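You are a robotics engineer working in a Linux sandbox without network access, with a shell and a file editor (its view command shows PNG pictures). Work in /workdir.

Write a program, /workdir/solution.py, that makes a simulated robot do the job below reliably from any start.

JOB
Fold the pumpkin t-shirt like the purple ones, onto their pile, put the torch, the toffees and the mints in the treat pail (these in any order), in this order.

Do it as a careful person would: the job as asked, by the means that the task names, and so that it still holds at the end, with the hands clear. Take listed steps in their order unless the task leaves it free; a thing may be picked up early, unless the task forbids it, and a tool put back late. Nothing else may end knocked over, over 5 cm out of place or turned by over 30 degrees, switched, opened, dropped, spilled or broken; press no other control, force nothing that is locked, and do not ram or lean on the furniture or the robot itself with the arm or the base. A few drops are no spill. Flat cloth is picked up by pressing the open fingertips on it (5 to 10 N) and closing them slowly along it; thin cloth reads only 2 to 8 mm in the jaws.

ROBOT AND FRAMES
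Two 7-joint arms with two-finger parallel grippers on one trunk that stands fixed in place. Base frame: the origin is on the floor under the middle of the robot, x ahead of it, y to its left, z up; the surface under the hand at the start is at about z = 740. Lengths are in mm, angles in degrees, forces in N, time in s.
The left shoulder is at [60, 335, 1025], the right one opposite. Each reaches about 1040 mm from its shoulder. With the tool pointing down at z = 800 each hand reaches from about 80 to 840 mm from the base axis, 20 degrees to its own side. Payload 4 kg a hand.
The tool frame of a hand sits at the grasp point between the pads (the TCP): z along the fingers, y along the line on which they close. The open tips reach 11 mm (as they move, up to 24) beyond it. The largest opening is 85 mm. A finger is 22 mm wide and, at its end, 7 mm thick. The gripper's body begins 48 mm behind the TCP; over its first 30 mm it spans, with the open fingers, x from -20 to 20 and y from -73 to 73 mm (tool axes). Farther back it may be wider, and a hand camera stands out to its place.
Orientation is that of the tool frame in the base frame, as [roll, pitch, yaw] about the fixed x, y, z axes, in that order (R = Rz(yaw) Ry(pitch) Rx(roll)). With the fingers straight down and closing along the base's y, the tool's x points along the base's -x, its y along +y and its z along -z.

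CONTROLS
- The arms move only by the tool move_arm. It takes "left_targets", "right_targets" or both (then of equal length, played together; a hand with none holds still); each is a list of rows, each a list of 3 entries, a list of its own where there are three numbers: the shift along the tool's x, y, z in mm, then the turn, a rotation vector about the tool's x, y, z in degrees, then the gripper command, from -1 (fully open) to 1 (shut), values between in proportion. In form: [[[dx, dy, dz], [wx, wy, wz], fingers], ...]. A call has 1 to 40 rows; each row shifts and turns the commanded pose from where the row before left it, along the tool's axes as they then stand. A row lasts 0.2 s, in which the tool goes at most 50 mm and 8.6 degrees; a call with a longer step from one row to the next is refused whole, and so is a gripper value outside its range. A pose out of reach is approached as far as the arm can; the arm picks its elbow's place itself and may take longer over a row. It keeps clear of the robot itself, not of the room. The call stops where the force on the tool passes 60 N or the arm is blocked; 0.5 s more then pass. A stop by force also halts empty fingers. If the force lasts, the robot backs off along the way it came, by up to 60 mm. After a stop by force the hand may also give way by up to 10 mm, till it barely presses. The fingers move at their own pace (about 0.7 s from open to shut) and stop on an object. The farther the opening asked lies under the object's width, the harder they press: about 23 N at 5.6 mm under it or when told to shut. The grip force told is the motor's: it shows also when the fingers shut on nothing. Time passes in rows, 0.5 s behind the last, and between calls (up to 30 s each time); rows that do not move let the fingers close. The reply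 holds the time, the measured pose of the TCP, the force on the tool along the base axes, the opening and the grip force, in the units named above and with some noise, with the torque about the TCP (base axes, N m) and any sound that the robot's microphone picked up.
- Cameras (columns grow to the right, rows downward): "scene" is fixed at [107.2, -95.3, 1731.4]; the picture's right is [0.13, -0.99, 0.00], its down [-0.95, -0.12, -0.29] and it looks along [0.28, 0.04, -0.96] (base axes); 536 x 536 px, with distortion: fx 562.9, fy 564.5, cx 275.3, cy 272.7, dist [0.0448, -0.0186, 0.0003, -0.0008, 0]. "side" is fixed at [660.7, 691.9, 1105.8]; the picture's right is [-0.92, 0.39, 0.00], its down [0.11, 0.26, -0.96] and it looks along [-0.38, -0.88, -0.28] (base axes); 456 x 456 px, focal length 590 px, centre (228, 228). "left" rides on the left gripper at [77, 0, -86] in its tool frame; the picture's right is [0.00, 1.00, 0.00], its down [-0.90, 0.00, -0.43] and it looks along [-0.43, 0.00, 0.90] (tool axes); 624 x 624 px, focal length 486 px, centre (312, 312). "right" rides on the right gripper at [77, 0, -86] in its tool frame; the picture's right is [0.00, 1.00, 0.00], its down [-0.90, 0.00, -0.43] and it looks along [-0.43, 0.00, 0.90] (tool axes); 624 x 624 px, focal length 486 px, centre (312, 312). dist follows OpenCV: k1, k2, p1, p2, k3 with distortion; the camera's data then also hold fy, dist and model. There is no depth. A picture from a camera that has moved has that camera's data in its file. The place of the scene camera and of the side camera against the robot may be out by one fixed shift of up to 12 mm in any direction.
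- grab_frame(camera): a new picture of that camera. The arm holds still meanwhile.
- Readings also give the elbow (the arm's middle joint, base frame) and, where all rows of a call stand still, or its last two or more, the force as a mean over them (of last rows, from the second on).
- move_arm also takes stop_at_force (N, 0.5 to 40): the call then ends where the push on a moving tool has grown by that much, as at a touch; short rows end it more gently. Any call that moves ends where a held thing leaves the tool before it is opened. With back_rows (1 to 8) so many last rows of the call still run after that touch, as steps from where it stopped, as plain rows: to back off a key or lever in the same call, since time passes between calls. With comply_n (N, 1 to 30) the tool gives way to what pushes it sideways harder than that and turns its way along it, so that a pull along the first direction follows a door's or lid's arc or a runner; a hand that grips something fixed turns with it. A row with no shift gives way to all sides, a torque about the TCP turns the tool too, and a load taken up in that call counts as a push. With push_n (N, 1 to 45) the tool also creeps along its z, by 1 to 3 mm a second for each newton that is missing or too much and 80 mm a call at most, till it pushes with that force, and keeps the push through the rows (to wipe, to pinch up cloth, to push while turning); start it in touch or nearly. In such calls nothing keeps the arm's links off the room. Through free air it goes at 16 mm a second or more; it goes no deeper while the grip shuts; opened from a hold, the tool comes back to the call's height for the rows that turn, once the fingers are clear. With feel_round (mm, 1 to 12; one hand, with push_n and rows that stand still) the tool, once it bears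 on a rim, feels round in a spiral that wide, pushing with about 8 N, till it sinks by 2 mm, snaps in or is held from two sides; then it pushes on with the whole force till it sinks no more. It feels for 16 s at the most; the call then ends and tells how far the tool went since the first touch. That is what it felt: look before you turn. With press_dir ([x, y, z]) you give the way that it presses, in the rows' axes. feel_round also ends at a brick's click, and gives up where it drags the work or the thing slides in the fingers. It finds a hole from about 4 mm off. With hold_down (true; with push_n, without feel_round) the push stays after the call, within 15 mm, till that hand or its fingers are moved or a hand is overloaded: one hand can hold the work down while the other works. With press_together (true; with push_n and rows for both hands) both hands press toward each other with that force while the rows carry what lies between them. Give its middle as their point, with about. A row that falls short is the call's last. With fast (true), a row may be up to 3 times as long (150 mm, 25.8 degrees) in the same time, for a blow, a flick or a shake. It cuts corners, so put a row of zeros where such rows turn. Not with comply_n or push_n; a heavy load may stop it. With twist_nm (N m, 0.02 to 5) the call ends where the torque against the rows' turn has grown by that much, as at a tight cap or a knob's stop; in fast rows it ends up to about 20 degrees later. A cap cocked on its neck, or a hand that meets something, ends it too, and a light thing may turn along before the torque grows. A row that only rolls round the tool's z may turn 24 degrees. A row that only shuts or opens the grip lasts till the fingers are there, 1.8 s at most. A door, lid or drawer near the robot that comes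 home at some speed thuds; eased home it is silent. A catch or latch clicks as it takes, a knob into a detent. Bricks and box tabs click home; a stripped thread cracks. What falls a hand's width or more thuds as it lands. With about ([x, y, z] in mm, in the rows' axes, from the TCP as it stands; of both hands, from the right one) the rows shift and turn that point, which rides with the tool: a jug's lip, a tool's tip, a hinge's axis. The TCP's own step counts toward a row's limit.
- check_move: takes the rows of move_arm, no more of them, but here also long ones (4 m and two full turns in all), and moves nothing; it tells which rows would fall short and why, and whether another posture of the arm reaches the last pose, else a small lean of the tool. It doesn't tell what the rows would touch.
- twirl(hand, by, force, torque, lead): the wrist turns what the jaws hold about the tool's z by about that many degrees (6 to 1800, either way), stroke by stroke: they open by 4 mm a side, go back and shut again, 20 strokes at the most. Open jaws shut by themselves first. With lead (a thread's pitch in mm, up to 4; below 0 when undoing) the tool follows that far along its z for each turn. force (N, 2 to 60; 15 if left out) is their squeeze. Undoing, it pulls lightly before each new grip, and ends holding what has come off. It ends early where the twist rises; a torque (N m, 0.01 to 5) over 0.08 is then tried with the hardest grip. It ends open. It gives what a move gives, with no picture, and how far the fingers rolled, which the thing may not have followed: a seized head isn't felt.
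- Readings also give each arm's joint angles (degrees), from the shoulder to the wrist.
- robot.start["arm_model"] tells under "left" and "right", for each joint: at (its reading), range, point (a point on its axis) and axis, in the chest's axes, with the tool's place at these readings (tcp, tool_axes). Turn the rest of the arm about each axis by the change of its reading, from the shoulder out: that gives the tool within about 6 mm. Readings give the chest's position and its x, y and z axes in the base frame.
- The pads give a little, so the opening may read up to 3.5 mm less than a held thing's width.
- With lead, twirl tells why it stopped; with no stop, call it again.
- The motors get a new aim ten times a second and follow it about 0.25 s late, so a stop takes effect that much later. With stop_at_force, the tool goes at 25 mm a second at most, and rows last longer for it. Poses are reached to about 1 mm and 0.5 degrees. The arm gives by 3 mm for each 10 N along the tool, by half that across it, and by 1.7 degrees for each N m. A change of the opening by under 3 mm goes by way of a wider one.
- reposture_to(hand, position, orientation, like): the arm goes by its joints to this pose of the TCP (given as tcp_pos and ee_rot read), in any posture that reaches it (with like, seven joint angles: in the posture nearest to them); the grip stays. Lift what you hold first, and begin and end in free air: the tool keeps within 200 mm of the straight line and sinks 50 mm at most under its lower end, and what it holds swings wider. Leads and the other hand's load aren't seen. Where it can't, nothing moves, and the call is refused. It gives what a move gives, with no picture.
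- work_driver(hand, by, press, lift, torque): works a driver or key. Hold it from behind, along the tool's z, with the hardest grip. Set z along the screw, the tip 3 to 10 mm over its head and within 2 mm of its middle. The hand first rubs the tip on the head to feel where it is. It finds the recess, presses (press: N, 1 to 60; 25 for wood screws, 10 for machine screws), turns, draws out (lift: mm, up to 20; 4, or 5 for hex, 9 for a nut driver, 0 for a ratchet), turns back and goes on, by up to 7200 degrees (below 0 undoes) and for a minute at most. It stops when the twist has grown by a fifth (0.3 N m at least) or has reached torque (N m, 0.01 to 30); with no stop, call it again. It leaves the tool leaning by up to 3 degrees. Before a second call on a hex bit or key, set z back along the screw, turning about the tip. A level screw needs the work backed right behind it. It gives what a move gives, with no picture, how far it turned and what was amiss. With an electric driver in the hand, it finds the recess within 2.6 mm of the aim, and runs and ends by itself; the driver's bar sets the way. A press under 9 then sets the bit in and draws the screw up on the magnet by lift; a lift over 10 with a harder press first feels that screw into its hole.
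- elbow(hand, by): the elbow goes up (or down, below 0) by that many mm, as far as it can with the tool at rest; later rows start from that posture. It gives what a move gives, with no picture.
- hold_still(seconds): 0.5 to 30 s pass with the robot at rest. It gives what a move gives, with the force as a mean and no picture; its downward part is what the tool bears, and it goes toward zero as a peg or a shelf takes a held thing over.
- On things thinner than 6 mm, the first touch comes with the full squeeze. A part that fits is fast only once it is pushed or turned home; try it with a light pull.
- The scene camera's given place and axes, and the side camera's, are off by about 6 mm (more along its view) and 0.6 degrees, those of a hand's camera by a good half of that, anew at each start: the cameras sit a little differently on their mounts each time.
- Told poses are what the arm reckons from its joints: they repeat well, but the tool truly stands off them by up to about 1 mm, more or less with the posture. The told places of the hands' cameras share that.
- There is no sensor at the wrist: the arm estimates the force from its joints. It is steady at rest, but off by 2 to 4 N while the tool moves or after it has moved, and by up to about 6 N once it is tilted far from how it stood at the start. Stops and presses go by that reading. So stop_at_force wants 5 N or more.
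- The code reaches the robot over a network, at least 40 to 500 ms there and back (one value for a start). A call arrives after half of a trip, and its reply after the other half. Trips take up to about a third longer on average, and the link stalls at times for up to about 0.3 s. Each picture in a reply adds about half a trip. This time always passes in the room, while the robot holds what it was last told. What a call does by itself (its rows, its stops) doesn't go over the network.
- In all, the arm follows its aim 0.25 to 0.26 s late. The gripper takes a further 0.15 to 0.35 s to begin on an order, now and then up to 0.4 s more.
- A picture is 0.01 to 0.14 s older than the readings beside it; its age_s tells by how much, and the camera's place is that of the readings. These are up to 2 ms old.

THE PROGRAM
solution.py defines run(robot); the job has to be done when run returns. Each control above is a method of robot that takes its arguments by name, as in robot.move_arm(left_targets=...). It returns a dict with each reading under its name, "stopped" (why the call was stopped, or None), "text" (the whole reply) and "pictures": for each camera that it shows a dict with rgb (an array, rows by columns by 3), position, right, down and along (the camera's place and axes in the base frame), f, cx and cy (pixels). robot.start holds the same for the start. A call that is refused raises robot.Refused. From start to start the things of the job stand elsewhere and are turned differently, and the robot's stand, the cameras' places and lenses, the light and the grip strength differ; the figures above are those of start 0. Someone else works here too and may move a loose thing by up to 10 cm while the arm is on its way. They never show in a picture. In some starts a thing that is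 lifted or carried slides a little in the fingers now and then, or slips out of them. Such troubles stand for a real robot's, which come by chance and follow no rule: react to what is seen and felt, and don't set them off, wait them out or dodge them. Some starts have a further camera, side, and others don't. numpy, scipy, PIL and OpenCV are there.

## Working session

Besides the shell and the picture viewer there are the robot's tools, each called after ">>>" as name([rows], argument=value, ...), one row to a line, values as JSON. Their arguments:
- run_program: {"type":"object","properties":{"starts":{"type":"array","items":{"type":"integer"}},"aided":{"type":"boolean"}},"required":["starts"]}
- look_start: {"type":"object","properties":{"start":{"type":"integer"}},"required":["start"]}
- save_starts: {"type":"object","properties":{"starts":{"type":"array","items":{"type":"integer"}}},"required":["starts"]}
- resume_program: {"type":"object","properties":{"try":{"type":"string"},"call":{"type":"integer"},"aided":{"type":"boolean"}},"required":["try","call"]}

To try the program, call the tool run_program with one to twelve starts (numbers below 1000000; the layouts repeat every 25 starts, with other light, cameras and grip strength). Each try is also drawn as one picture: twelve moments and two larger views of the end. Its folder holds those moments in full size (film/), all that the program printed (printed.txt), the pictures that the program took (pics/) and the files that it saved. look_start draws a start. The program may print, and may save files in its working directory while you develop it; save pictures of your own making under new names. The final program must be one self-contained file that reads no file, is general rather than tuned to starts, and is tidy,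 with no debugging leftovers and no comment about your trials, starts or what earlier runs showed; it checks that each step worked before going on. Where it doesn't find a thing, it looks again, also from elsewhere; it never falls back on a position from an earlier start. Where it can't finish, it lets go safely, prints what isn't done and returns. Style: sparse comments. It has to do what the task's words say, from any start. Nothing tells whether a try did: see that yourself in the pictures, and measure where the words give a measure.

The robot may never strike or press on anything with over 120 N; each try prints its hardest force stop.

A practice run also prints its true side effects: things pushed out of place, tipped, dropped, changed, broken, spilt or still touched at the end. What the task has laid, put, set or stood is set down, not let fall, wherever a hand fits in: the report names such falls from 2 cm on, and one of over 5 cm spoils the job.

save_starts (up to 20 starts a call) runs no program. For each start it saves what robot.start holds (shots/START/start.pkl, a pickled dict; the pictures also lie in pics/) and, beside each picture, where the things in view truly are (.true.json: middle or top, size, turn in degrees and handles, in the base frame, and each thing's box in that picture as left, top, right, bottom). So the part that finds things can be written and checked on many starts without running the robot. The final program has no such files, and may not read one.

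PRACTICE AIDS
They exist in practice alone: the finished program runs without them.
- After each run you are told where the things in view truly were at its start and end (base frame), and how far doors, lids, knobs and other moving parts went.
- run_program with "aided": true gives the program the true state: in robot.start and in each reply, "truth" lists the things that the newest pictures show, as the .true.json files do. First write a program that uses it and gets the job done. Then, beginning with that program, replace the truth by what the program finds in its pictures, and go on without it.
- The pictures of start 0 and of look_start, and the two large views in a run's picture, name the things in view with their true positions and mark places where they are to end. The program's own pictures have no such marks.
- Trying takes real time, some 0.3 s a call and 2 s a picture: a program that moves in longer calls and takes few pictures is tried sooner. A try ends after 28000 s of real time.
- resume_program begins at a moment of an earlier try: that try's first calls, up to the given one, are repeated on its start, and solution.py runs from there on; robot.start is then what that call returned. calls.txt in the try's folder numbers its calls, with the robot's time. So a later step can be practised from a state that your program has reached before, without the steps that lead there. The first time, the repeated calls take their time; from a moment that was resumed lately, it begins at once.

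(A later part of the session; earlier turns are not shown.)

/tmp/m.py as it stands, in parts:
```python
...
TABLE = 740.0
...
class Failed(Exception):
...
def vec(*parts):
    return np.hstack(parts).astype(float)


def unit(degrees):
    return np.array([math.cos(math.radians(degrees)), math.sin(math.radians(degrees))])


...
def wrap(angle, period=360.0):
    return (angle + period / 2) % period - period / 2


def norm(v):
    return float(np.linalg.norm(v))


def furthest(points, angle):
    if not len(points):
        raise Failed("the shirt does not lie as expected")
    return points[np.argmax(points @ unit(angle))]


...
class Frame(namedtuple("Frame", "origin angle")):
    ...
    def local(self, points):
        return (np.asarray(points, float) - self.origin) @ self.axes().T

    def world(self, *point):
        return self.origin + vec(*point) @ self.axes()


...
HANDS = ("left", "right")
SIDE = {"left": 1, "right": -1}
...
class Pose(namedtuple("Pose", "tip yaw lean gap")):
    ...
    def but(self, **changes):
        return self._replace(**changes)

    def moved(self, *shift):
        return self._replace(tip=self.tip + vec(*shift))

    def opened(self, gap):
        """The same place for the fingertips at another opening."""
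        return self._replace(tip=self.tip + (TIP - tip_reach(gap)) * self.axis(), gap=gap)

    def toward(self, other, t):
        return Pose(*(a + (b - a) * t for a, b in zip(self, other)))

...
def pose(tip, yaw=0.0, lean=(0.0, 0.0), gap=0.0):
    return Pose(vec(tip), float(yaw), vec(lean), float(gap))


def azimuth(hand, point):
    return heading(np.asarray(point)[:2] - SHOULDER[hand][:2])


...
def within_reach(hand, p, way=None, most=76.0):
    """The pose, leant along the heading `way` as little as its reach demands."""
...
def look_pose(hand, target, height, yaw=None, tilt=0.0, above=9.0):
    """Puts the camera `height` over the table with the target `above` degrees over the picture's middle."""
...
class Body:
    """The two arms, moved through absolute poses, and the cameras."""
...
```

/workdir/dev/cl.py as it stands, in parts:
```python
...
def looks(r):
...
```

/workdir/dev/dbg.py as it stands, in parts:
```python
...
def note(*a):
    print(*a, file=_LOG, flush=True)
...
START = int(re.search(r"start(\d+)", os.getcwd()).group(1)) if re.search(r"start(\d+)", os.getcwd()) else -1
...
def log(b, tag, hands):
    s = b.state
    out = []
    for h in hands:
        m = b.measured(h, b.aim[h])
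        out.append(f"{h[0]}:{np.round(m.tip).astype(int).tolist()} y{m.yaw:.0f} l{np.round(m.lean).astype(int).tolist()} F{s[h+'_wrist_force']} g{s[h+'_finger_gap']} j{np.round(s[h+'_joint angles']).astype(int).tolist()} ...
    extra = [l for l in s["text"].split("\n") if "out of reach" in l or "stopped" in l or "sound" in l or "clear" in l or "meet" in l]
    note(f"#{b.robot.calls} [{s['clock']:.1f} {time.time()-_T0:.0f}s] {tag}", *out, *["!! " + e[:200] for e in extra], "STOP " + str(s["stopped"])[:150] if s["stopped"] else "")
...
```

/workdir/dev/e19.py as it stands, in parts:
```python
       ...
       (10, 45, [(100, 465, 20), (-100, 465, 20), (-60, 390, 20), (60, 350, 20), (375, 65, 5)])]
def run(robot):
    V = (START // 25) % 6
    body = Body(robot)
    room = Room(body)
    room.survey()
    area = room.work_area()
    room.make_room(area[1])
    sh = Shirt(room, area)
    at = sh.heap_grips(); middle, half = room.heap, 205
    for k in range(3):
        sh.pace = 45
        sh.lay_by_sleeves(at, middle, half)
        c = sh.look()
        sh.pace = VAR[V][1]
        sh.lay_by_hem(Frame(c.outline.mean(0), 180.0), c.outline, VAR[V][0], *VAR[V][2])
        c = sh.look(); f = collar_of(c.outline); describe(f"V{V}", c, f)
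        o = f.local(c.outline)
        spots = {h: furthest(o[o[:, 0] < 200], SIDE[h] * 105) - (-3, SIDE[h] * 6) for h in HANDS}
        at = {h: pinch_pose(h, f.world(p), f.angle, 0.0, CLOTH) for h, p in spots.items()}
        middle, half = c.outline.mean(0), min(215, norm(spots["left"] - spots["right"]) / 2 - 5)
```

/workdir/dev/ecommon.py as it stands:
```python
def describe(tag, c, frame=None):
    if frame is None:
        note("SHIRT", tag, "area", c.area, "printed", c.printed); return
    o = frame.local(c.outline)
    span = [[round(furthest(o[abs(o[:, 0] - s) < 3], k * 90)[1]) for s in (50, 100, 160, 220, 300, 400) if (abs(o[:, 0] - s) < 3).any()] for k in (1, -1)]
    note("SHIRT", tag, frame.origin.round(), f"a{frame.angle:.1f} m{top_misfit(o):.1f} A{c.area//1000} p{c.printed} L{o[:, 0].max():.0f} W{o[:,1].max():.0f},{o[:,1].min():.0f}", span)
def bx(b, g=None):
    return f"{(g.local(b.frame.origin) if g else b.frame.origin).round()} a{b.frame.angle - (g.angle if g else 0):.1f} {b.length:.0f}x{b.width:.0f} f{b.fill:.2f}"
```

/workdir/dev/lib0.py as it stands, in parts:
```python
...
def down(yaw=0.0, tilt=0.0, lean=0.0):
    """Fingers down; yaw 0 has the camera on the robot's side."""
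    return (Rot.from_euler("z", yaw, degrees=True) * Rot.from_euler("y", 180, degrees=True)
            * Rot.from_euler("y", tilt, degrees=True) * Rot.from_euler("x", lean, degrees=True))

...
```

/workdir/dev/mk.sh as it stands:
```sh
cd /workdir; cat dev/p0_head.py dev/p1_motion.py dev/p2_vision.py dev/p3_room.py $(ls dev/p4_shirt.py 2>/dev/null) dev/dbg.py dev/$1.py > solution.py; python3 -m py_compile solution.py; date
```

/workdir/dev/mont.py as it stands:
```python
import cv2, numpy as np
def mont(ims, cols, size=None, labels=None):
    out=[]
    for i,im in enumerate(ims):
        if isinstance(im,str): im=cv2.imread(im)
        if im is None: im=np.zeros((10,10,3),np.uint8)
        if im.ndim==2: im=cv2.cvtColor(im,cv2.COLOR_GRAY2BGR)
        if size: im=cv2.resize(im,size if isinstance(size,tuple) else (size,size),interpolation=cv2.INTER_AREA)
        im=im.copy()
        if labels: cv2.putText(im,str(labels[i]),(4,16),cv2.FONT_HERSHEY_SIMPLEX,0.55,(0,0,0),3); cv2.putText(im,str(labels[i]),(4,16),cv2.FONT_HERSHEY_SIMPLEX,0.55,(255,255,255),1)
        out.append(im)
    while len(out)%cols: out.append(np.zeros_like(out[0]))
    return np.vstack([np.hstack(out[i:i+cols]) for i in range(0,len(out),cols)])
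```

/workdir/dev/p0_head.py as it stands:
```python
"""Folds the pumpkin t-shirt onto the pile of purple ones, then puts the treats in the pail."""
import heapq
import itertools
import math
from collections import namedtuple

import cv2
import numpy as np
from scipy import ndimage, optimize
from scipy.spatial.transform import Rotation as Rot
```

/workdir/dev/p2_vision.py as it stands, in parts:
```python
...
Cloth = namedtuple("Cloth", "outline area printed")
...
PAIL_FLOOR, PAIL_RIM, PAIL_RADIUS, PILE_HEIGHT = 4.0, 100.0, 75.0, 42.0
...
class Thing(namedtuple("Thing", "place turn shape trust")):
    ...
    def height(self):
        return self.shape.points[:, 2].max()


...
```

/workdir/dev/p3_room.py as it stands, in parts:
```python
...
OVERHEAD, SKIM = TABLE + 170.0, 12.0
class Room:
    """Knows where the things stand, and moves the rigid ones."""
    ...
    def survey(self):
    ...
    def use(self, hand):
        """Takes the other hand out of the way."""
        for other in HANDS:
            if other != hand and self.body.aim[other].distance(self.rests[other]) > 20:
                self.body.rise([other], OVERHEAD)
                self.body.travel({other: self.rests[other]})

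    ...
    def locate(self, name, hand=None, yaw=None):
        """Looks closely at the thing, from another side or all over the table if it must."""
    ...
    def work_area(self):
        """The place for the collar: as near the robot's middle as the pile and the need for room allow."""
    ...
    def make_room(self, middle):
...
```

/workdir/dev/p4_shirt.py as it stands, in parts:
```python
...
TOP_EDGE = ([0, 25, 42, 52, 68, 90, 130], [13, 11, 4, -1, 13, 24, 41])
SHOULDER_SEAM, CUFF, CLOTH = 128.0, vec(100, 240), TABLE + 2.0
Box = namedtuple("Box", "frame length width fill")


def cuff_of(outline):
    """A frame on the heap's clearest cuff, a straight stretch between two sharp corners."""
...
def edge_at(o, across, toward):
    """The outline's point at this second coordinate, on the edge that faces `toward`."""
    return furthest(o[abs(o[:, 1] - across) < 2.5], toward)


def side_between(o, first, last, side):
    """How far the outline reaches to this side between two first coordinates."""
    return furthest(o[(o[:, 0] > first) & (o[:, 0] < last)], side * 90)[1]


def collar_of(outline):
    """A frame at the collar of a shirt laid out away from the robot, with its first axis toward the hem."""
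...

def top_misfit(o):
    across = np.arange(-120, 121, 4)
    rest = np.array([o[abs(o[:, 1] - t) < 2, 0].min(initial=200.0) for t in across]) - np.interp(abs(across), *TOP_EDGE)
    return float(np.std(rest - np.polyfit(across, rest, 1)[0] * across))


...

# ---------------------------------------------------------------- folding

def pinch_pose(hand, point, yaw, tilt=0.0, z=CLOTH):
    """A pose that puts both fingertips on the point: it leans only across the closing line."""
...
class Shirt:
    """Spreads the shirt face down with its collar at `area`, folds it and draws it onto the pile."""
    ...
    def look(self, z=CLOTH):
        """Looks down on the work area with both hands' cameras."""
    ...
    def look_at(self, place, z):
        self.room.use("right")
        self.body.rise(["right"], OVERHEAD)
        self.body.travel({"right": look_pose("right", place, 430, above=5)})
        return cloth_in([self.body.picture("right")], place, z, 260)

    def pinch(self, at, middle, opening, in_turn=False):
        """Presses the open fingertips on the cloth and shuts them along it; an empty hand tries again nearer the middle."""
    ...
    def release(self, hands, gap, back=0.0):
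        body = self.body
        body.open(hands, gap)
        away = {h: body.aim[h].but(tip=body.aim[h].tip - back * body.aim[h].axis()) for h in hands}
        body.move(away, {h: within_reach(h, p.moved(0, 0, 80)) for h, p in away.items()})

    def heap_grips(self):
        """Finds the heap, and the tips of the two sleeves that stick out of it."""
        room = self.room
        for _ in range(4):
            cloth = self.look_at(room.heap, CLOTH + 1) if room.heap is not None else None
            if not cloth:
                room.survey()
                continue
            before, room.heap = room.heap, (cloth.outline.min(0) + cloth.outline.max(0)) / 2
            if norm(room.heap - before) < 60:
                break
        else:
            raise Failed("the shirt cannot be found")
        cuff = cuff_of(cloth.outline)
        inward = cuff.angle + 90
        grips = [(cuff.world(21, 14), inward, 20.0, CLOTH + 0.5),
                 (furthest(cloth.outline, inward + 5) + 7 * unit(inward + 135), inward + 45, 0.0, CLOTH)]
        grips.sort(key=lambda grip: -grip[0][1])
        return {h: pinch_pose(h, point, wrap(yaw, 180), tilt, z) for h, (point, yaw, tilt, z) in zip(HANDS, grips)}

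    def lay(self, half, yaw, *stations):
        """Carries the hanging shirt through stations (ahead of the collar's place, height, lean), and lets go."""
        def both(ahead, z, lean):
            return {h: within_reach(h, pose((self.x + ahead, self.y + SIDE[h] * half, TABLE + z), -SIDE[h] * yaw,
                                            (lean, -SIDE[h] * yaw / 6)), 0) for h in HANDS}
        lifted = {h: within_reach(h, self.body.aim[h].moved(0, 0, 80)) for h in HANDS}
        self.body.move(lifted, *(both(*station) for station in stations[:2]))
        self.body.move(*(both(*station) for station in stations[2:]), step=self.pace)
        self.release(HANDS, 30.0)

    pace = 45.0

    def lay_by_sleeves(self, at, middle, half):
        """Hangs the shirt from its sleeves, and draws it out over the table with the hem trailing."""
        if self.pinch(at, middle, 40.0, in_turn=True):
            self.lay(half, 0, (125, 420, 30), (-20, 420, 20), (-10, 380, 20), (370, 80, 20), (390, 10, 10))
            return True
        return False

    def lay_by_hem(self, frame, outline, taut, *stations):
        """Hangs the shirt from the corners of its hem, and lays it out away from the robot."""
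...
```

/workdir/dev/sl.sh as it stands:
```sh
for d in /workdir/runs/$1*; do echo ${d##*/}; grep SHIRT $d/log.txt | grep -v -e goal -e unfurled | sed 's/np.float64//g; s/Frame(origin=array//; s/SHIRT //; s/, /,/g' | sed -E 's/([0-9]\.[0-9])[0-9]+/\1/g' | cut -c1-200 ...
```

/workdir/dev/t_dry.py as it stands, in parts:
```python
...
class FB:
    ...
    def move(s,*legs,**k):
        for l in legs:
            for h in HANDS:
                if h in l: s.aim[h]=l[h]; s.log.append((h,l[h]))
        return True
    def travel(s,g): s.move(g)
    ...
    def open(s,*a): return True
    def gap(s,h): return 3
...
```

```bash
cd /workdir; python3 dev/cl.py 024 280 "(1214,1229,1267,1293,1319,1338)" "(-6,-5,-4,-3,-2,-1)" 1; sh dev/sl.sh 024 | grep -E "start|sides|half|staged|piled" | cut -c1-150 | sed -n 1,60p
```

```text
024_start1201
sides [336. -11.] a2.2 m69.5 A80 p0 L460 W101,-92 [[87,93,94,98,99,97],[-77,-83,-85,-90,-92,-89]]
half [674.   4.] a4.0 213x196 f0.9
staged [ -2. 588.] a2.2 213x193 f0.9
piled [13.  5.] a0.4 220x202 f0.9 ([ 553.5,-584.6]),angle=(-0.4))
024_start1214
sides [379.  50.] a-7.9 m63.5 A70 p0 L438 W95,-97 [[85,91,95,94,92,69],[-78,-88,-92,-96,-96,-90]]
half [690.   5.] a-8.7 218x197 f0.8
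staged [ 29. 633.] a-12.7 216x203 f0.8
piled [-10.  -2.] a-1.4 209x216 f0.8 ([ 552.6,-633.2]),angle=(2.2))
024_start1229
sides [466. -22.] a4.3 m52.2 A85 p0 L450 W109,-103 [[100,108,105,109,106,95],[-86,-103,-94,-96,-98,-95]]
half [804.   1.] a7.6 220x246 f0.7
staged [ 19. 526.] a-1.2 223x231 f0.8
piled [14. 78.] a-0.1 186x365 f0.6 ([ 650.6,-533.5]),angle=(1.6))
024_start1240
sides [368.  30.] a-4.1 m53.7 A75 p0 L434 W109,-105 [[84,109,100,94,94,84],[-77,-104,-91,-94,-96,-92]]
half [687.   8.] a-3.6 215x195 f0.8
staged [ -6. 546.] a-1.8 211x205 f0.8
piled [-3. 15.] a1.0 205x243 f0.7 ([ 453.3,-535.8]),angle=(-0.3))
024_start1257
sides [394.  50.] a-8.0 m69.0 A69 p0 L417 W97,-94 [[91,91,92,96,96,17],[-73,-83,-87,-93,-93,-82]]
half [698.   5.] a-9.5 194x196 f0.9
staged [ 29. 592.] a-12.7 193x195 f0.8
piled [ 3. -0.] a-10.1 196x201 f0.8 ([ 505.6,-587.8]),angle=(2.5))
024_start1267
sides [365.  36.] a-6.0 m56.3 A77 p0 L441 W116,-93 [[90,109,108,103,105,97],[-76,-82,-86,-87,-91,-92]]
half [686.  13.] a-6.9 212x202 f0.8
staged [  3. 646.] a-3.2 209x196 f0.8
piled [5. 3.] a-1.5 205x206 f0.8 ([ 454.8,-631.8]),angle=(0.9))
024_start1284
sides [388. -11.] a2.5 m60.8 A79 p0 L453 W113,-89 [[89,102,96,99,100,99],[-70,-80,-84,-86,-88,-88]]
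half [720.  19.] a3.4 216x197 f0.9
staged [ -5. 603.] a-2.2 205x200 f0.9
piled [11. -4.] a1.7 227x219 f0.8 ([ 603.5,-585. ]),angle=(0.0))
024_start1293
sides [497.  38.] a-6.7 m49.7 A72 p0 L417 W119,-95 [[84,98,110,99,102,14],[-79,-94,-89,-89,-90,-79]]
half [810.  19.] a-3.2 212x208 f0.8
staged [ -5. 648.] a-9.0 201x219 f0.8
piled [9. 9.] a-10.1 200x234 f0.8 ([ 653.,-635.]),angle=(-0.2))
024_start1310
sides [368.  38.] a-6.0 m68.5 A74 p0 L435 W103,-100 [[89,88,87,93,97,92],[-81,-89,-93,-94,-98,-91]]
half [688.  -1.] a-4.3 213x211 f0.8
staged [ -2. 683.] a-4.5 205x209 f0.8
024_start1319
sides [374.  42.] a-6.9 m64.6 A73 p0 L433 W106,-91 [[79,106,95,98,102,84],[-87,-87,-87,-89,-89,-87]]
half [692.  21.] a-6.0 209x206 f0.8
staged [ 15. 649.] a-11.7 205x204 f0.8
piled [-1. -6.] a-5.6 203x220 f0.8 ([ 501.9,-633.6]),angle=(1.7))
024_start1338
sides [377.  56.] a-17.4 m38.5 A81 p1412 L421 W166,-102 [[74,133,138,144,138,154],[-85,-102,-91,-77,-55,-38]]
half [672.  10.] a-13.7 239x237 f0.8
staged [  7. 535.] a-18.3 254x250 f0.7
piled [10. 58.] a0.0 147x331 f0.6 ([ 499.7,-533.1]),angle=(-0.0))
024_start1347
sides [344.  -1.] a0.5 m58.3 A82 p0 L456 W101,-108 [[89,92,94,99,101,96],[-85,-104,-95,-92,-91,-91]]
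half [698.  -7.] a0.0 237x236 f0.7
staged [ 21. 622.] a-6.5 225x240 f0.7
piled [30. 82.] a6.7 196x361 f0.6 ([ 551.7,-634.6]),angle=(2.1))
```

View /workdir/viz/m.png

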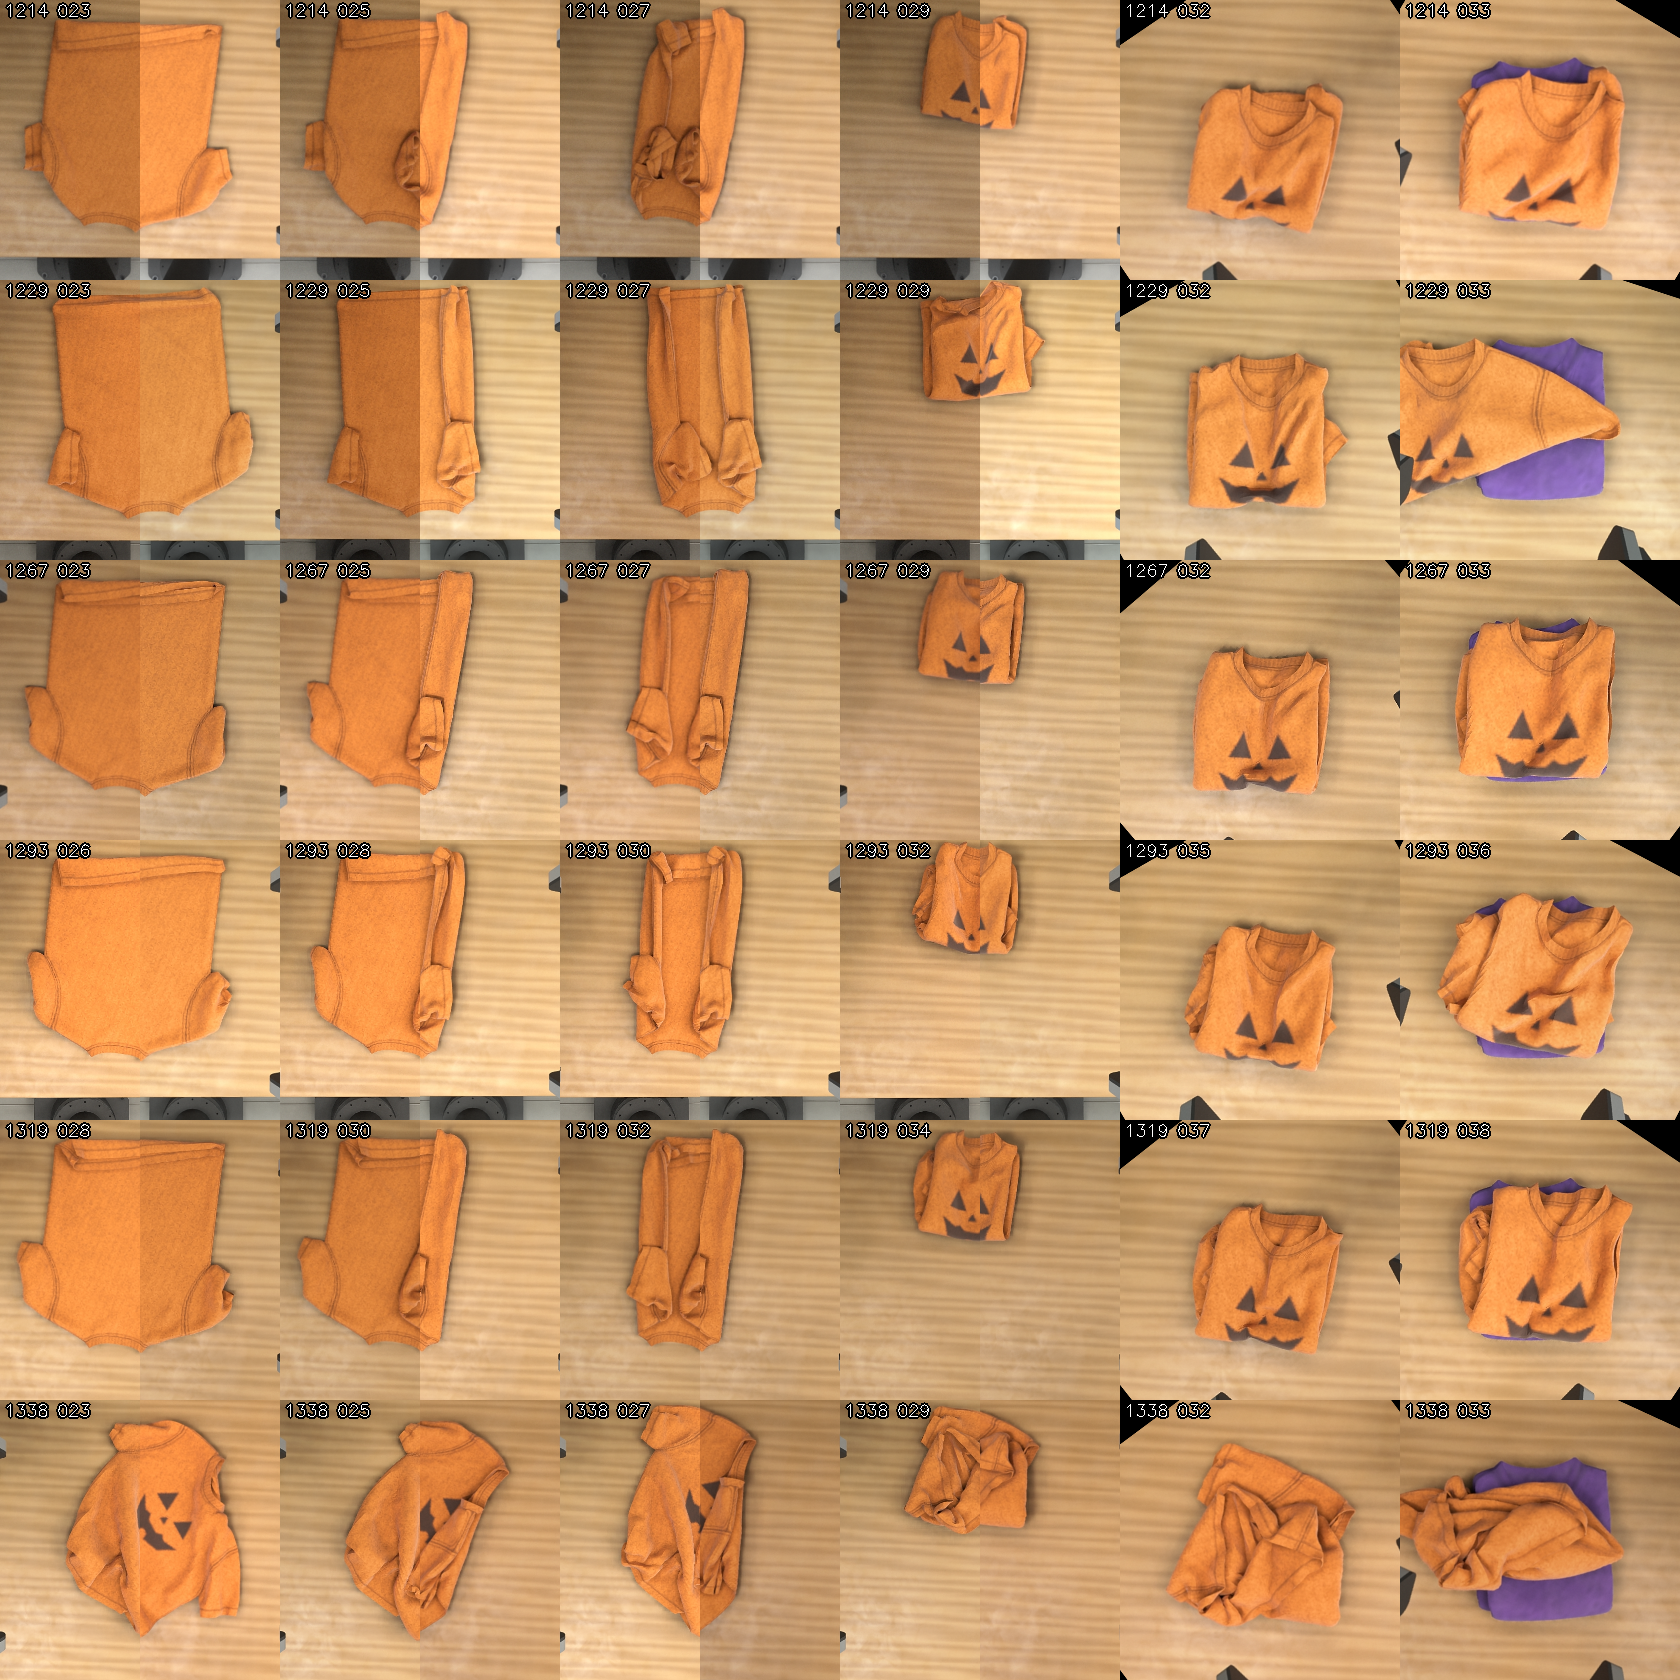

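```bash
cd /workdir; for s in 1214 1240 1267 1293 1310 1319 1201 1284; do echo $s; grep -E "pinch<tow|\] tow" runs/024_start$s/log.txt | grep -v travel | sed -E 's/ j\[[^]]*\]//g' | cut -c1-150; done
```

```text
1214
#144 [318.9 1922s] pinch<tow r:[594,5,747] y90 l[1,0] F[0.7,-1.3,9.6] g6.1 
#145 [321.3 1954s] tow r:[469,2,752] y90 l[0,0] F[1.2,-1.5,0.1] g4.9 
#152 [334.1 2025s] pinch<tow r:[557,-88,747] y-0 l[0,0] F[-1.5,1.1,10.4] g7.6 
#153 [342.6 2121s] tow r:[553,-723,797] y-0 l[0,0] F[-0.1,-0.2,-0.7] g6.5 
1240
#147 [328.6 1874s] pinch<tow r:[593,9,743] y90 l[0,0] F[0.7,-0.1,1.9] g6.1 
#148 [332.1 1917s] tow r:[374,8,752] y90 l[0,0] F[1.2,0.5,-1.1] g6.1 
#155 [345.6 1979s] pinch<tow r:[453,-77,748] y0 l[0,1] F[0.3,-2.3,11.3] g13.2 
#156 [353.2 2078s] tow r:[454,-624,796] y0 l[0,0] F[0.9,1.4,0.0] g6.1 
1267
#149 [313.2 2014s] pinch<tow r:[595,12,745] y90 l[0,0] F[1.3,0.2,2.2] g7.6 
#150 [316.4 2052s] tow r:[377,12,753] y90 l[0,0] F[0.5,-0.4,-2.0] g6.9 
#157 [329.1 2117s] pinch<tow r:[450,-68,749] y1 l[0,0] F[-1.4,0.4,11.2] g8.8 
#158 [337.6 2187s] tow r:[456,-717,798] y1 l[0,0] F[-0.6,2.3,-1.7] g4.8 
1293
#156 [339.1 1844s] pinch<tow r:[717,20,747] y90 l[0,15] F[2.3,0.1,3.5] g7.5 
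#157 [341.7 1875s] tow r:[575,20,754] y90 l[0,15] F[1.2,0.9,0.7] g7.2 
#164 [354.4 1937s] pinch<tow r:[653,-80,749] y1 l[3,1] F[1.9,3.8,10.8] g3.2 
#165 [363.0 2040s] tow r:[653,-732,793] y0 l[3,0] F[0.5,1.0,1.8] g3.2 
1310
#146 [318.6 1877s] pinch<tow r:[597,-1,747] y90 l[1,0] F[-0.1,-0.7,8.1] g7.3 
#147 [321.3 1906s] tow r:[426,-2,753] y90 l[0,0] F[-1.0,0.5,-0.6] g6.8 
#154 [334.1 1974s] pinch<tow r:[501,-90,749] y1 l[1,1] F[0.0,1.6,12.7] g8.1 
#155 [335.7 1994s] tow SHORT r:[498,-129,762] y1 l[0,0] F[0.1,0.7,0.4] g0.0 !! stopped in row 5 (right hand): the held thing left the tool; the comman
1319
#167 [344.1 1887s] pinch<tow r:[604,21,746] y90 l[1,0] F[2.7,-2.2,5.9] g7.6 
#168 [347.6 1931s] tow r:[425,21,751] y90 l[0,0] F[1.9,-3.9,-0.1] g7.6 
#175 [359.2 1995s] pinch<tow r:[499,-71,747] y1 l[0,1] F[-0.6,-1.4,11.7] g6.9 
#176 [367.6 2077s] tow r:[503,-724,796] y0 l[0,0] F[0.8,-1.1,-0.1] g6.4 
1201
#144 [290.2 1651s] pinch<tow r:[582,5,744] y90 l[0,0] F[0.1,-0.8,6.6] g6.5 
#145 [292.4 1693s] tow r:[475,4,753] y90 l[0,0] F[-0.3,-0.3,-0.7] g4.8 
#152 [305.6 1769s] pinch<tow r:[559,-79,748] y0 l[0,0] F[-2.4,-1.2,12.6] g20.5 
#153 [313.6 1870s] tow r:[556,-667,796] y0 l[0,0] F[0.0,2.1,3.1] g8.5 
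1284
#145 [309.1 1854s] pinch<tow r:[627,19,744] y90 l[1,0] F[0.0,-1.4,7.6] g5.1 
#146 [311.2 1884s] tow r:[522,19,751] y90 l[0,0] F[-0.7,-0.7,0.0] g5.1 
#153 [323.2 1952s] pinch<tow r:[601,-64,749] y1 l[0,1] F[0.3,0.8,14.5] g6.5 
#154 [331.3 2062s] tow r:[603,-670,796] y1 l[0,0] F[-1.1,2.4,5.3] g5.7 
```

```bash
cd /workdir; cp dev/p4_shirt.py dev/old_p4c.py; python3 - <<'E'
s=open('dev/p4_shirt.py').read()
head=s[:s.index('    def heap_grips(self):')]
head=head.replace('''SHOULDER_SEAM, CUFF, CLOTH = 128.0, vec(100, 240), TABLE + 2.0
Box = namedtuple("Box", "frame length width fill")
''','''FLAT_AREA, FLAT_LENGTH = 149000.0, 447.0
FOLDED = vec(229, 189)
CLOTH, PILE_TOP = TABLE + 2.0, TABLE + PILE_HEIGHT
Packet = namedtuple("Packet", "frame size outline")
''')
head=head[:head.index('def top_misfit(o):')]+'''def hem_corners(o):
    return [furthest(o, side * 48) for side in (1, -1)]


def unevenness(frame, cloth):
    """How much the shirt's outline differs from that of one that lies flat and face down."""
    o = frame.local(cloth.outline)
    across = np.arange(-120, 121, 4)
    top = np.array([o[abs(o[:, 1] - t) < 2, 0].min(initial=200.0) for t in across]) - np.interp(abs(across), *TOP_EDGE)
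    shoulders = np.std(top - np.polyfit(across, top, 1)[0] * across)
    sleeves = min(o[:, 1].max(), -o[:, 1].min())
    flaws = [(FLAT_AREA - cloth.area) / 1000, 2 * (shoulders - 4), (200 - sleeves) / 3, (FLAT_LENGTH - 7 - o[:, 0].max()) / 2,
             (290 - norm(np.subtract(*hem_corners(o)))) / 2, (cloth.printed - 150) / 10]
    return sum(max(flaw, 0.0) for flaw in flaws)


def packet_of(cloth):
    middle, _, angle = cv2.minAreaRect(cloth.outline.astype(np.float32))
    frame = Frame(vec(middle), wrap(angle, 90))
    return Packet(frame, np.ptp(frame.local(cloth.outline), axis=0), cloth.outline)


'''+head[head.index('# ---------------------------------------------------------------- folding'):]
body='''    def heap_grips(self):
        """Finds the heap, and the tips of the two sleeves that stick out of it."""
        room = self.room
        for _ in range(4):
            cloth = self.look_at(room.heap, CLOTH + 1) if room.heap is not None else None
            if not cloth:
                room.survey()
                continue
            before, room.heap = room.heap, (cloth.outline.min(0) + cloth.outline.max(0)) / 2
            if norm(room.heap - before) < 60:
                break
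        else:
            raise Failed("the shirt cannot be found")
        cuff = cuff_of(cloth.outline)
        inward = cuff.angle + 90
        grips = [(cuff.world(21, 14), inward, 20.0, CLOTH + 0.5),
                 (furthest(cloth.outline, inward + 5) + 7 * unit(inward + 135), inward + 45, 0.0, CLOTH)]
        grips.sort(key=lambda grip: -grip[0] @ unit(115))
        return {h: pinch_pose(h, point, wrap(yaw, 180), tilt, z) for h, (point, yaw, tilt, z) in zip(HANDS, grips)}

    def lay(self, half, yaw, *stations):
        """Carries the hanging shirt through stations (ahead of the collar's place, height, lean), and lets go."""
        def both(ahead, z, lean):
            return {h: within_reach(h, pose((self.x + ahead, self.y + SIDE[h] * half, TABLE + z), -SIDE[h] * yaw,
                                            (lean, -SIDE[h] * yaw / 6)), 0) for h in HANDS}
        lifted = {h: within_reach(h, self.body.aim[h].moved(0, 0, 80)) for h in HANDS}
        self.body.move(lifted, *(both(*station) for station in stations[:2]))
        self.body.move(*(both(*station) for station in stations[2:]))
        self.release(HANDS, 30.0)

    def lay_by_sleeves(self, at, middle, half):
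        """Hangs the shirt from its sleeves, and draws it out over the table with the hem trailing."""
        if not self.pinch(at, middle, 40.0, in_turn=True):
            return False
        self.lay(half, 0, (125, 420, 30), (-20, 420, 20), (-10, 380, 20), (370, 80, 20), (390, 10, 10))
        return True

    def lay_by_hem(self, frame, outline):
        """Hangs the shirt from the corners of its hem, and turns it over while it lays it out."""
        o = frame.local(outline)
        spots = [frame.world(edge_at(o, corner[1] - side * 12, 0) - (7, 0)) for side, corner in zip((1, -1), hem_corners(o))]
        at = {h: pinch_pose(h, p, -SIDE[h] * 85, 12.0, CLOTH + 0.5) for h, p in zip(HANDS, spots[::-1])}
        if not self.pinch(at, outline.mean(0), 35.0):
            return False
        half = max(norm(self.body.aim["left"].tip - self.body.aim["right"].tip) / 2 + 10, 100.0)
        self.lay(half, 85, (100, 465, 20), (-100, 465, 20), (-60, 390, 20), (60, 350, 20), (375, 65, 5), (436, 12, 0))
        return True

    def spread(self):
        """Hangs the shirt by its sleeves and by its hem in turn, until it lies flat and face down."""
        if not any(self.lay_by_sleeves(self.heap_grips(), self.room.heap, 205.0) for _ in range(3)):
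            raise Failed("the shirt cannot be picked up")
        self.room.heap, hem_near = None, 1
        for turn in range(16):
            cloth = self.look()
            middle = cloth.outline.mean(0)
            frame = Frame(vec(cloth.outline[:, 0].max(), middle[1]), 180.0) if hem_near else collar_of(cloth.outline)
            o = frame.local(cloth.outline)
            if hem_near:
                hem = np.subtract(*hem_corners(o))
                if hem_near > 1 or 270 < norm(hem) < 335 and abs(hem[0]) < 110 and o[:, 0].max() > 280:
                    hem_near *= not self.lay_by_hem(frame, cloth.outline)
                    continue
            elif unevenness(frame, cloth) < 6.0 + 1.5 * turn:
                return frame, cloth.outline
            cuffs = [frame.world(furthest(o[o[:, 0] < 200], side * 105) + (3, -side * 6)) for side in (1, -1)]
            at = {h: pinch_pose(h, p, wrap(frame.angle, 180)) for h, p in zip(HANDS, sorted(cuffs, key=lambda p: -p[1]))}
            hem_near += self.lay_by_sleeves(at, middle, np.clip(norm(np.subtract(*cuffs)) / 2 - 5, 100, 215))
        raise Failed("the shirt does not come to lie flat")

    creases = (94.0, 121.0)
    short = 28.0
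    share = 1.0

    def fold_side(self, frame, outline, side):
        """One hand takes the hem's corner and the other the sleeve; both swing over the crease."""
        o = frame.local(outline)
        own, other = HANDS[::side]
        out = frame.angle + side * 90
        spots = {own: edge_at(o, furthest(o, side * 45)[1] - side * 19, 0) - (5, 0),
                 other: furthest(o[o[:, 0] < 200], side * 112) - (0, side * 4)}
        creases = dict(zip((own, other), self.creases))
        at = {own: (frame.angle, 15.0), other: (out, 25.0)}
        at = {h: pinch_pose(h, frame.world(p), *at[h]) for h, p in spots.items() if side * p[1] > 108}
        if len(at) == 1:
            self.room.use(*at)
        if not at or not self.pinch(at, outline.mean(0), 30.0, in_turn=True):
            return
        legs = []
        for angle in range(30, 181, 30):
            legs.append({})
            for hand, p in at.items():
                along, start = spots[hand][0], abs(spots[hand][1]) - 4
                flap = max(start - creases[hand], (start - 66) / 2)
                c, s = flap * unit(angle)
                tip = vec(frame.world(along, side * (start - flap + c)), CLOTH + 2 + 0.6 * s + 14 * min(angle / 90, 1))
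                lean = p.lean + (unit(out) * (45 if hand == other else 30) - p.lean) * angle / 180
                legs[-1][hand] = within_reach(hand, p.but(tip=tip, lean=lean))
        self.body.move(*legs, step=30.0)
        self.release(list(at), 28.0, back=25.0)

    def fold_half(self, frame, outline):
        """Swings the shoulders over onto the hem."""
        o = frame.local(outline)
        end = np.median([edge_at(o, t, 0)[0] for t in range(-60, 61, 20)])
        first = o[:, 0].min()
        top, hem = ([side_between(o, *part, SIDE[h]) for h in HANDS] for part in ((first, first + 45), (end - 60, end)))
        shift, crease = np.mean(hem) - np.mean(top), (end - self.short) / 2
        spots = {h: edge_at(o, t - SIDE[h] * 14, 180) + (6, 0) for h, t in zip(HANDS, top)}
        at = {h: pinch_pose(h, frame.world(p), frame.angle - SIDE[h] * 100, 27.0, CLOTH + 2.5) for h, p in spots.items()}
        if not self.pinch(at, outline.mean(0), 35.0):
            return
        legs = []
        for angle in (20, 45, 70, 95, 120, 145, 165, 180):
            legs.append({})
            for hand, (along, across) in spots.items():
                c, s = (crease - along) * unit(angle)
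                tip = vec(frame.world(crease - c, across + (shift + SIDE[hand] * 4) * angle / 180),
                          CLOTH + 4 + 0.75 * s + 16 * min(angle / 90, 1))
                legs[-1][hand] = within_reach(hand, at[hand].but(tip=tip), frame.angle)
        self.body.move(*legs, step=40.0)
        self.release(HANDS, 26.0, back=25.0)

    def fold(self):
        """Folds both sides in and the top half over; returns where the folded shirt lies."""
        frame, outline = self.spread()
        for side in (-1, 1):
            for _ in range(3):
                self.fold_side(frame, outline, side)
                outline = self.look(CLOTH + 2).outline
                if max(side * frame.local(outline)[:, 1]) < 115:
                    break
        if np.ptp(frame.local(outline)[:, 1]) > 240:
            raise Failed("the sides of the shirt do not stay folded in")
        for _ in range(3):
            self.fold_half(frame, outline)
            outline = self.look(CLOTH + 6).outline
            if np.ptp(frame.local(outline)[:, 0]) < 330:
                return outline.mean(0)
        raise Failed("the shirt does not stay folded in half")

    def tow(self, packet, goal, edge, level, heights):
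        """Draws the folded shirt to the goal by one edge; `heights` pairs the way still to go with the hand's height."""
        body, hand, opening = self.body, "right", 45.0
        here, there = (Frame(f.origin, f.angle + edge) for f in (packet.frame, goal))
        rim = edge_at(here.local(packet.outline), 0, 0)[0]
        way = azimuth(hand, there.origin)
        yaw = way + wrap(here.angle + 90 - way, 180)
        last = within_reach(hand, pose(vec(there.world(rim, 0), level + 30), yaw), yaw)
        at = pinch_pose(hand, here.world(rim - 8, 0), yaw, last.lean @ unit(yaw), level + 4)
        inward = -unit(here.angle)
        at = at.but(lean=at.lean + 10 * inward)

        def closed(gap):
            return at.opened(gap).moved(self.share * (opening - gap) / 2 * inward, 0)
        body.travel({hand: within_reach(hand, at.but(tip=vec(at.tip[:2], OVERHEAD), gap=opening))})
        body.move(*({hand: closed(opening).moved(0, 0, z), "rows": 2} for z in (30, 0)),
                  *({hand: closed(gap)} for gap in (37, 29, 21, 13)), {hand: closed(9).but(gap=0.0), "rows": 3})
        if 2.5 < body.gap(hand) < 30.0:
            start, end = body.aim[hand], there.world(here.local(body.aim[hand].tip[:2]))
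            finish = start.but(tip=vec(end, level), yaw=yaw + there.angle - here.angle)
            span = norm(end - start.tip[:2])
            path = [start.toward(finish, 1 - min(rest / span, 1)) for rest, _ in heights]
            body.move(*({hand: within_reach(hand, p.but(tip=vec(p.tip[:2], z)))} for p, (_, z) in zip(path, heights)), step=20.0)
        body.move({hand: body.aim[hand].but(gap=30.0).moved(10 * self.share * unit(there.angle), 0), "rows": 2})
        self.release([hand], 30.0, back=25.0)

    def packet_near(self, place, level):
        for _ in range(3):
            cloth = self.look_at(place, level + 10)
            if not cloth:
                self.room.survey()
                place, self.room.heap = place if self.room.heap is None else self.room.heap, None
            elif norm(cloth.outline.mean(0) - place) < 70:
                return packet_of(cloth)
            else:
                place = cloth.outline.mean(0)
        raise Failed("the folded shirt cannot be found")

    def pile_up(self, place):
        """Draws the folded shirt in line with the pile, then sideways onto it; returns what is amiss there."""
        pile = self.room.locate("pile", "right")
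        goal, level = Frame(pile.place, wrap(pile.turn, 180)), TABLE
        for _ in range(6):
            packet = self.packet_near(place, level)
            ahead, aside = goal.local(packet.frame.origin)
            if aside > 300 and not -15 < ahead < 45:
                place = goal.world(15, aside)
                self.tow(packet, goal._replace(origin=place), 180 * (ahead > 0), TABLE,
                         [(abs(ahead - 15) - 15, TABLE + 22), (15, TABLE + 22), (0, TABLE + 12)])
            elif aside > 70:
                place, level = goal.origin, PILE_TOP
                heights = [(300, TABLE + 22), (200, level + 80), (110, level + 80), (55, level + 60), (15, level + 25), (0, level + 13)]
                self.tow(packet, goal, -90, TABLE if aside > 200 else level, [(aside - 15, TABLE + 22)] * (aside > 320) + heights[aside <= 320:])
            else:
                return packet, goal
        raise Failed("the shirt does not get onto the pile")
'''
open('dev/p4_shirt.py','w').write(head+body)
open('dev/ecommon.py','w').write('''def describe(tag, outline, frame):
    o = frame.local(outline)
    span = [[round(furthest(o[abs(o[:, 0] - s) < 3], k * 90)[1]) for s in (50, 100, 160, 220, 300, 400) if (abs(o[:, 0] - s) < 3).any()] for k in (1, -1)]
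    note("SHIRT", tag, frame.origin.round(), f"a{frame.angle:.1f} L{o[:, 0].min():.0f}..{o[:, 0].max():.0f} W{o[:,1].max():.0f},{o[:,1].min():.0f}", span)
def bx(b, g=None):
    return f"{(g.local(b.frame.origin) if g else b.frame.origin).round()} a{b.frame.angle - (g.angle if g else 0):.1f} {b.size[0]:.0f}x{b.size[1]:.0f} f{cv2.contourArea(b.outline.astype(np.float32)) / np.prod(b.size):.2f}"
_une = unevenness
def unevenness(f, c):
    r = _une(f, c); describe(f"u{r:.1f} A{c.area // 1000}", c.outline, f); return r
_half = Shirt.fold_half
def _lhalf(self, f, o): describe("sides", o, f); return _half(self, f, o)
Shirt.fold_half = _lhalf
_near = Shirt.packet_near
def _lnear(self, place, level):
    p = _near(self, place, level); t = self.room.things["pile"]; note("SHIRT packet", bx(p, Frame(t.place, wrap(t.turn, 180)))); return p
Shirt.packet_near = _lnear
''')
open('dev/e20.py','w').write(open('dev/ecommon.py').read()+'''def run(robot):
    V = (START // 25) % 6
    body = Body(robot)
    room = Room(body)
    room.survey()
    area = room.work_area()
    room.make_room(area[1])
    sh = Shirt(room, area)
    sh.share = (1.0, 0.5, 0.0)[V % 3]
    sh.creases = ((94.0, 121.0), (94.0, 113.0))[V // 3]
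    sh.short = (14.0, 32.0)[V % 2]
    note("SHIRT V", V, sh.share, sh.creases, sh.short)
    try:
        sh.pile_up(sh.fold())
    except Failed as e:
        note("SHIRT failed", e)
''')
E
sh dev/mk.sh e20; cat dev/t_dry.py | head -50; cat dev/dry.py | head -60
```

```text
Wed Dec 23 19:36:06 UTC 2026
import sys,os,time; os.chdir('/tmp')
exec(''.join(open(f'/workdir/dev/{n}.py').read() for n in ('p0_head','p1_motion','p2_vision','p3_room','p4_shirt')))
np.set_printoptions(suppress=True, linewidth=200, precision=0)
class FB:
    def __init__(s): s.aim={h:pose((500,SIDE[h]*300,1000)) for h in HANDS}; s.log=[]
    def move(s,*legs,**k):
        for l in legs:
            for h in HANDS:
                if h in l: s.aim[h]=l[h]; s.log.append((h,l[h]))
        return True
    def travel(s,g): s.move(g)
    def rise(s,*a): pass
    def open(s,*a): return True
    def gap(s,h): return 3
def poly(pts):
    pts=np.array(pts,float); return np.vstack([np.linspace(a,b,int(norm(b-a))+1) for a,b in zip(pts,np.roll(pts,-1,0))])
half=[(13,0),(11,25),(4,42),(-1,52),(13,68),(24,90),(41,130),(100,240),(185,200),(160,163),(440,163)]
flat=poly(half+[(s,-t) for s,t in half[::-1]])
strip=poly([(13,0),(-1,52),(25,95),(440,95),(440,-95),(25,-95),(-1,-52)])
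def show(tag,b):
    print('  ',tag,*[f"{h[0]}: first y{[p for k,p in b.log if k==h][2].yaw:.0f} {[p for k,p in b.log if k==h][2].lean} max {max(norm(p.lean) for k,p in b.log if k==h):.0f} end {[p for k,p in b.log if k==h][-2].lean}" for h in HANDS if sum(k==h for k,p in b.log)>2]); b.log.clear()
for (x,y),pile in (((325,0),(555,-585)),((327,150),(555,-235)),((427,-205),(655,-835)),((427,0),(655,-535)),((325,-105),(455,-735))):
    b=FB(); r=Room(b); sh=Shirt(r,(x,y)); print(x,y)
    f=Frame(vec(x,y),0); W=lambda o,f=f:np.array([f.world(p) for p in o])
    t0=time.time(); print('   ',flat_frame(W(flat)),time.time()-t0)
    g=Frame(vec(x+440,y),180)
    for tag,fn in (('lay',lambda:sh.lay(g,W(flat,g))),('right',lambda:sh.fold_side(f,W(flat),-1)),('left',lambda:sh.fold_side(f,W(flat),1)),('half',lambda:sh.fold_hem(f,W(strip))),
                   ('carry',lambda:sh.carry(Box(Frame(vec(x+112,y),0),225,190,1),Frame(vec(pile),0),20,25))):
        try: fn(); show(tag,b)
        except Failed as e: print('  ',tag,e); b.log.clear()
    for h in HANDS: look_pose(h,vec(x+220,y+SIDE[h]*110),480,-SIDE[h]*90)
import os,pickle,sys
os.chdir('/tmp'); sys.path.insert(0,'/workdir')
import solution as S, numpy as np
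class B(S.Body):
    def __init__(s): s.aim=dict(S.PARK)
    def picture(s,c): pass
    def move(s,*legs,step=48,**k):
        p=s.paths(legs,step)
        for h in p:
            print(h,len(p[h]),np.round(p[h][-1].tip),round(p[h][-1].yaw),p[h][-1].lean.round(),round(min(S.slack(h,q) for q in p[h])),end=' | '); s.aim[h]=p[h][-1]
        print()
```

```bash
cd /workdir; cat > dev/t_dry.py <<'E'
import sys,os,time; os.chdir('/tmp')
exec(''.join(open(f'/workdir/dev/{n}.py').read() for n in ('p0_head','p1_motion','p2_vision','p3_room','p4_shirt')))
np.set_printoptions(suppress=True, linewidth=200, precision=0)
class FB:
    def __init__(s): s.aim={h:pose((500,SIDE[h]*300,1000)) for h in HANDS}; s.log=[]
    def move(s,*legs,**k):
        for l in legs:
            for h in HANDS:
                if h in l: s.aim[h]=l[h]; s.log.append((h,l[h]))
        return True
    def travel(s,g): s.move(g)
    def rise(s,*a): pass
    def open(s,*a): return True
    def gap(s,h): return 3
def poly(pts):
    pts=np.array(pts,float); return np.vstack([np.linspace(a,b,int(norm(b-a))+1) for a,b in zip(pts,np.roll(pts,-1,0))])
half=[(13,0),(11,25),(4,42),(-1,52),(13,68),(24,90),(41,130),(100,240),(185,200),(160,163),(445,158)]
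mir=lambda h:[(s,-t) for s,t in h[::-1]]
sh_=[(13,0),(-1,52),(25,92),(445,92)]
flat,one,strip=poly(half+mir(half)),poly(half+mir(sh_)),poly(sh_+mir(sh_))
up=poly([(390,-200),(390,200),(300,200),(300,150),(40,150),(40,-150),(300,-150),(300,-200)])
pk=poly([(-110,-95),(110,-95),(110,95),(-110,95)])
for (x,y),pile in (((325,0),(555,-585)),((327,150),(555,-235)),((427,-205),(655,-835)),((427,0),(655,-535)),((325,-105),(455,-735)),((427,-230),(655,-735)),((325,0),(455,-835))):
    b=FB(); r=Room(b); sh=Shirt(r,(x,y)); r.heap=vec(500,y)
    at=vec(x+25,y); looks=[up+(x,y),flat+at,up+(x,y),flat+at,one+at,strip+at,pk+at+(335,0)]; areas=[110000,120000,110000,148000,1,1,1]
    sh.look=lambda z=0:Cloth(looks.pop(0),areas.pop(0),0)
    sh.heap_grips=lambda:{h:pinch_pose(h,(500,y+SIDE[h]*60),0) for h in HANDS}
    seq=[pk+at+(335,0),pk+(pile[0]+15,y),pk+pile]
    sh.look_at=lambda p,z:(look_pose("right", p, 430, above=5),Cloth(seq.pop(0),1,1))[1]
    r.locate=lambda *a:namedtuple('T','place turn')(vec(pile),0.0)
    try:
        p=sh.fold(); n=len(b.log); sh.pile_up(p); print(x,y,pile,'ok',len(looks),len(seq),max(norm(p.lean) for h,p in b.log[:n]), b.log[-4][1])
        if len(sys.argv)>1:
            for h,p in b.log[n:]: print(h,p)
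            break
    except Failed as e: print(x,y,pile,e,len(looks),len(seq))
E
python3 dev/t_dry.py; python3 dev/t_dry.py v | cut -c1-130
```

```text
Traceback (most recent call last):
  File "/workdir/dev/t_dry.py", line 32, in <module>
    p=sh.fold(); n=len(b.log); sh.pile_up(p); print(x,y,pile,'ok',len(looks),len(seq),max(norm(p.lean) for h,p in b.log[:n]), b.log[-4][1])
                               ~~~~~~~~~~^^^
  File "<string>", line 1225, in pile_up
TypeError: can't multiply sequence by non-int of type 'numpy.bool'
Traceback (most recent call last):
  File "/workdir/dev/t_dry.py", line 32, in <module>
    p=sh.fold(); n=len(b.log); sh.pile_up(p); print(x,y,pile,'ok',len(looks),len(seq),max(norm(p.lean) for h,p in b.log[:n]), b.log[-4][1])
                               ~~~~~~~~~~^^^
  File "<string>", line 1225, in pile_up
TypeError: can't multiply sequence by non-int of type 'numpy.bool'
```

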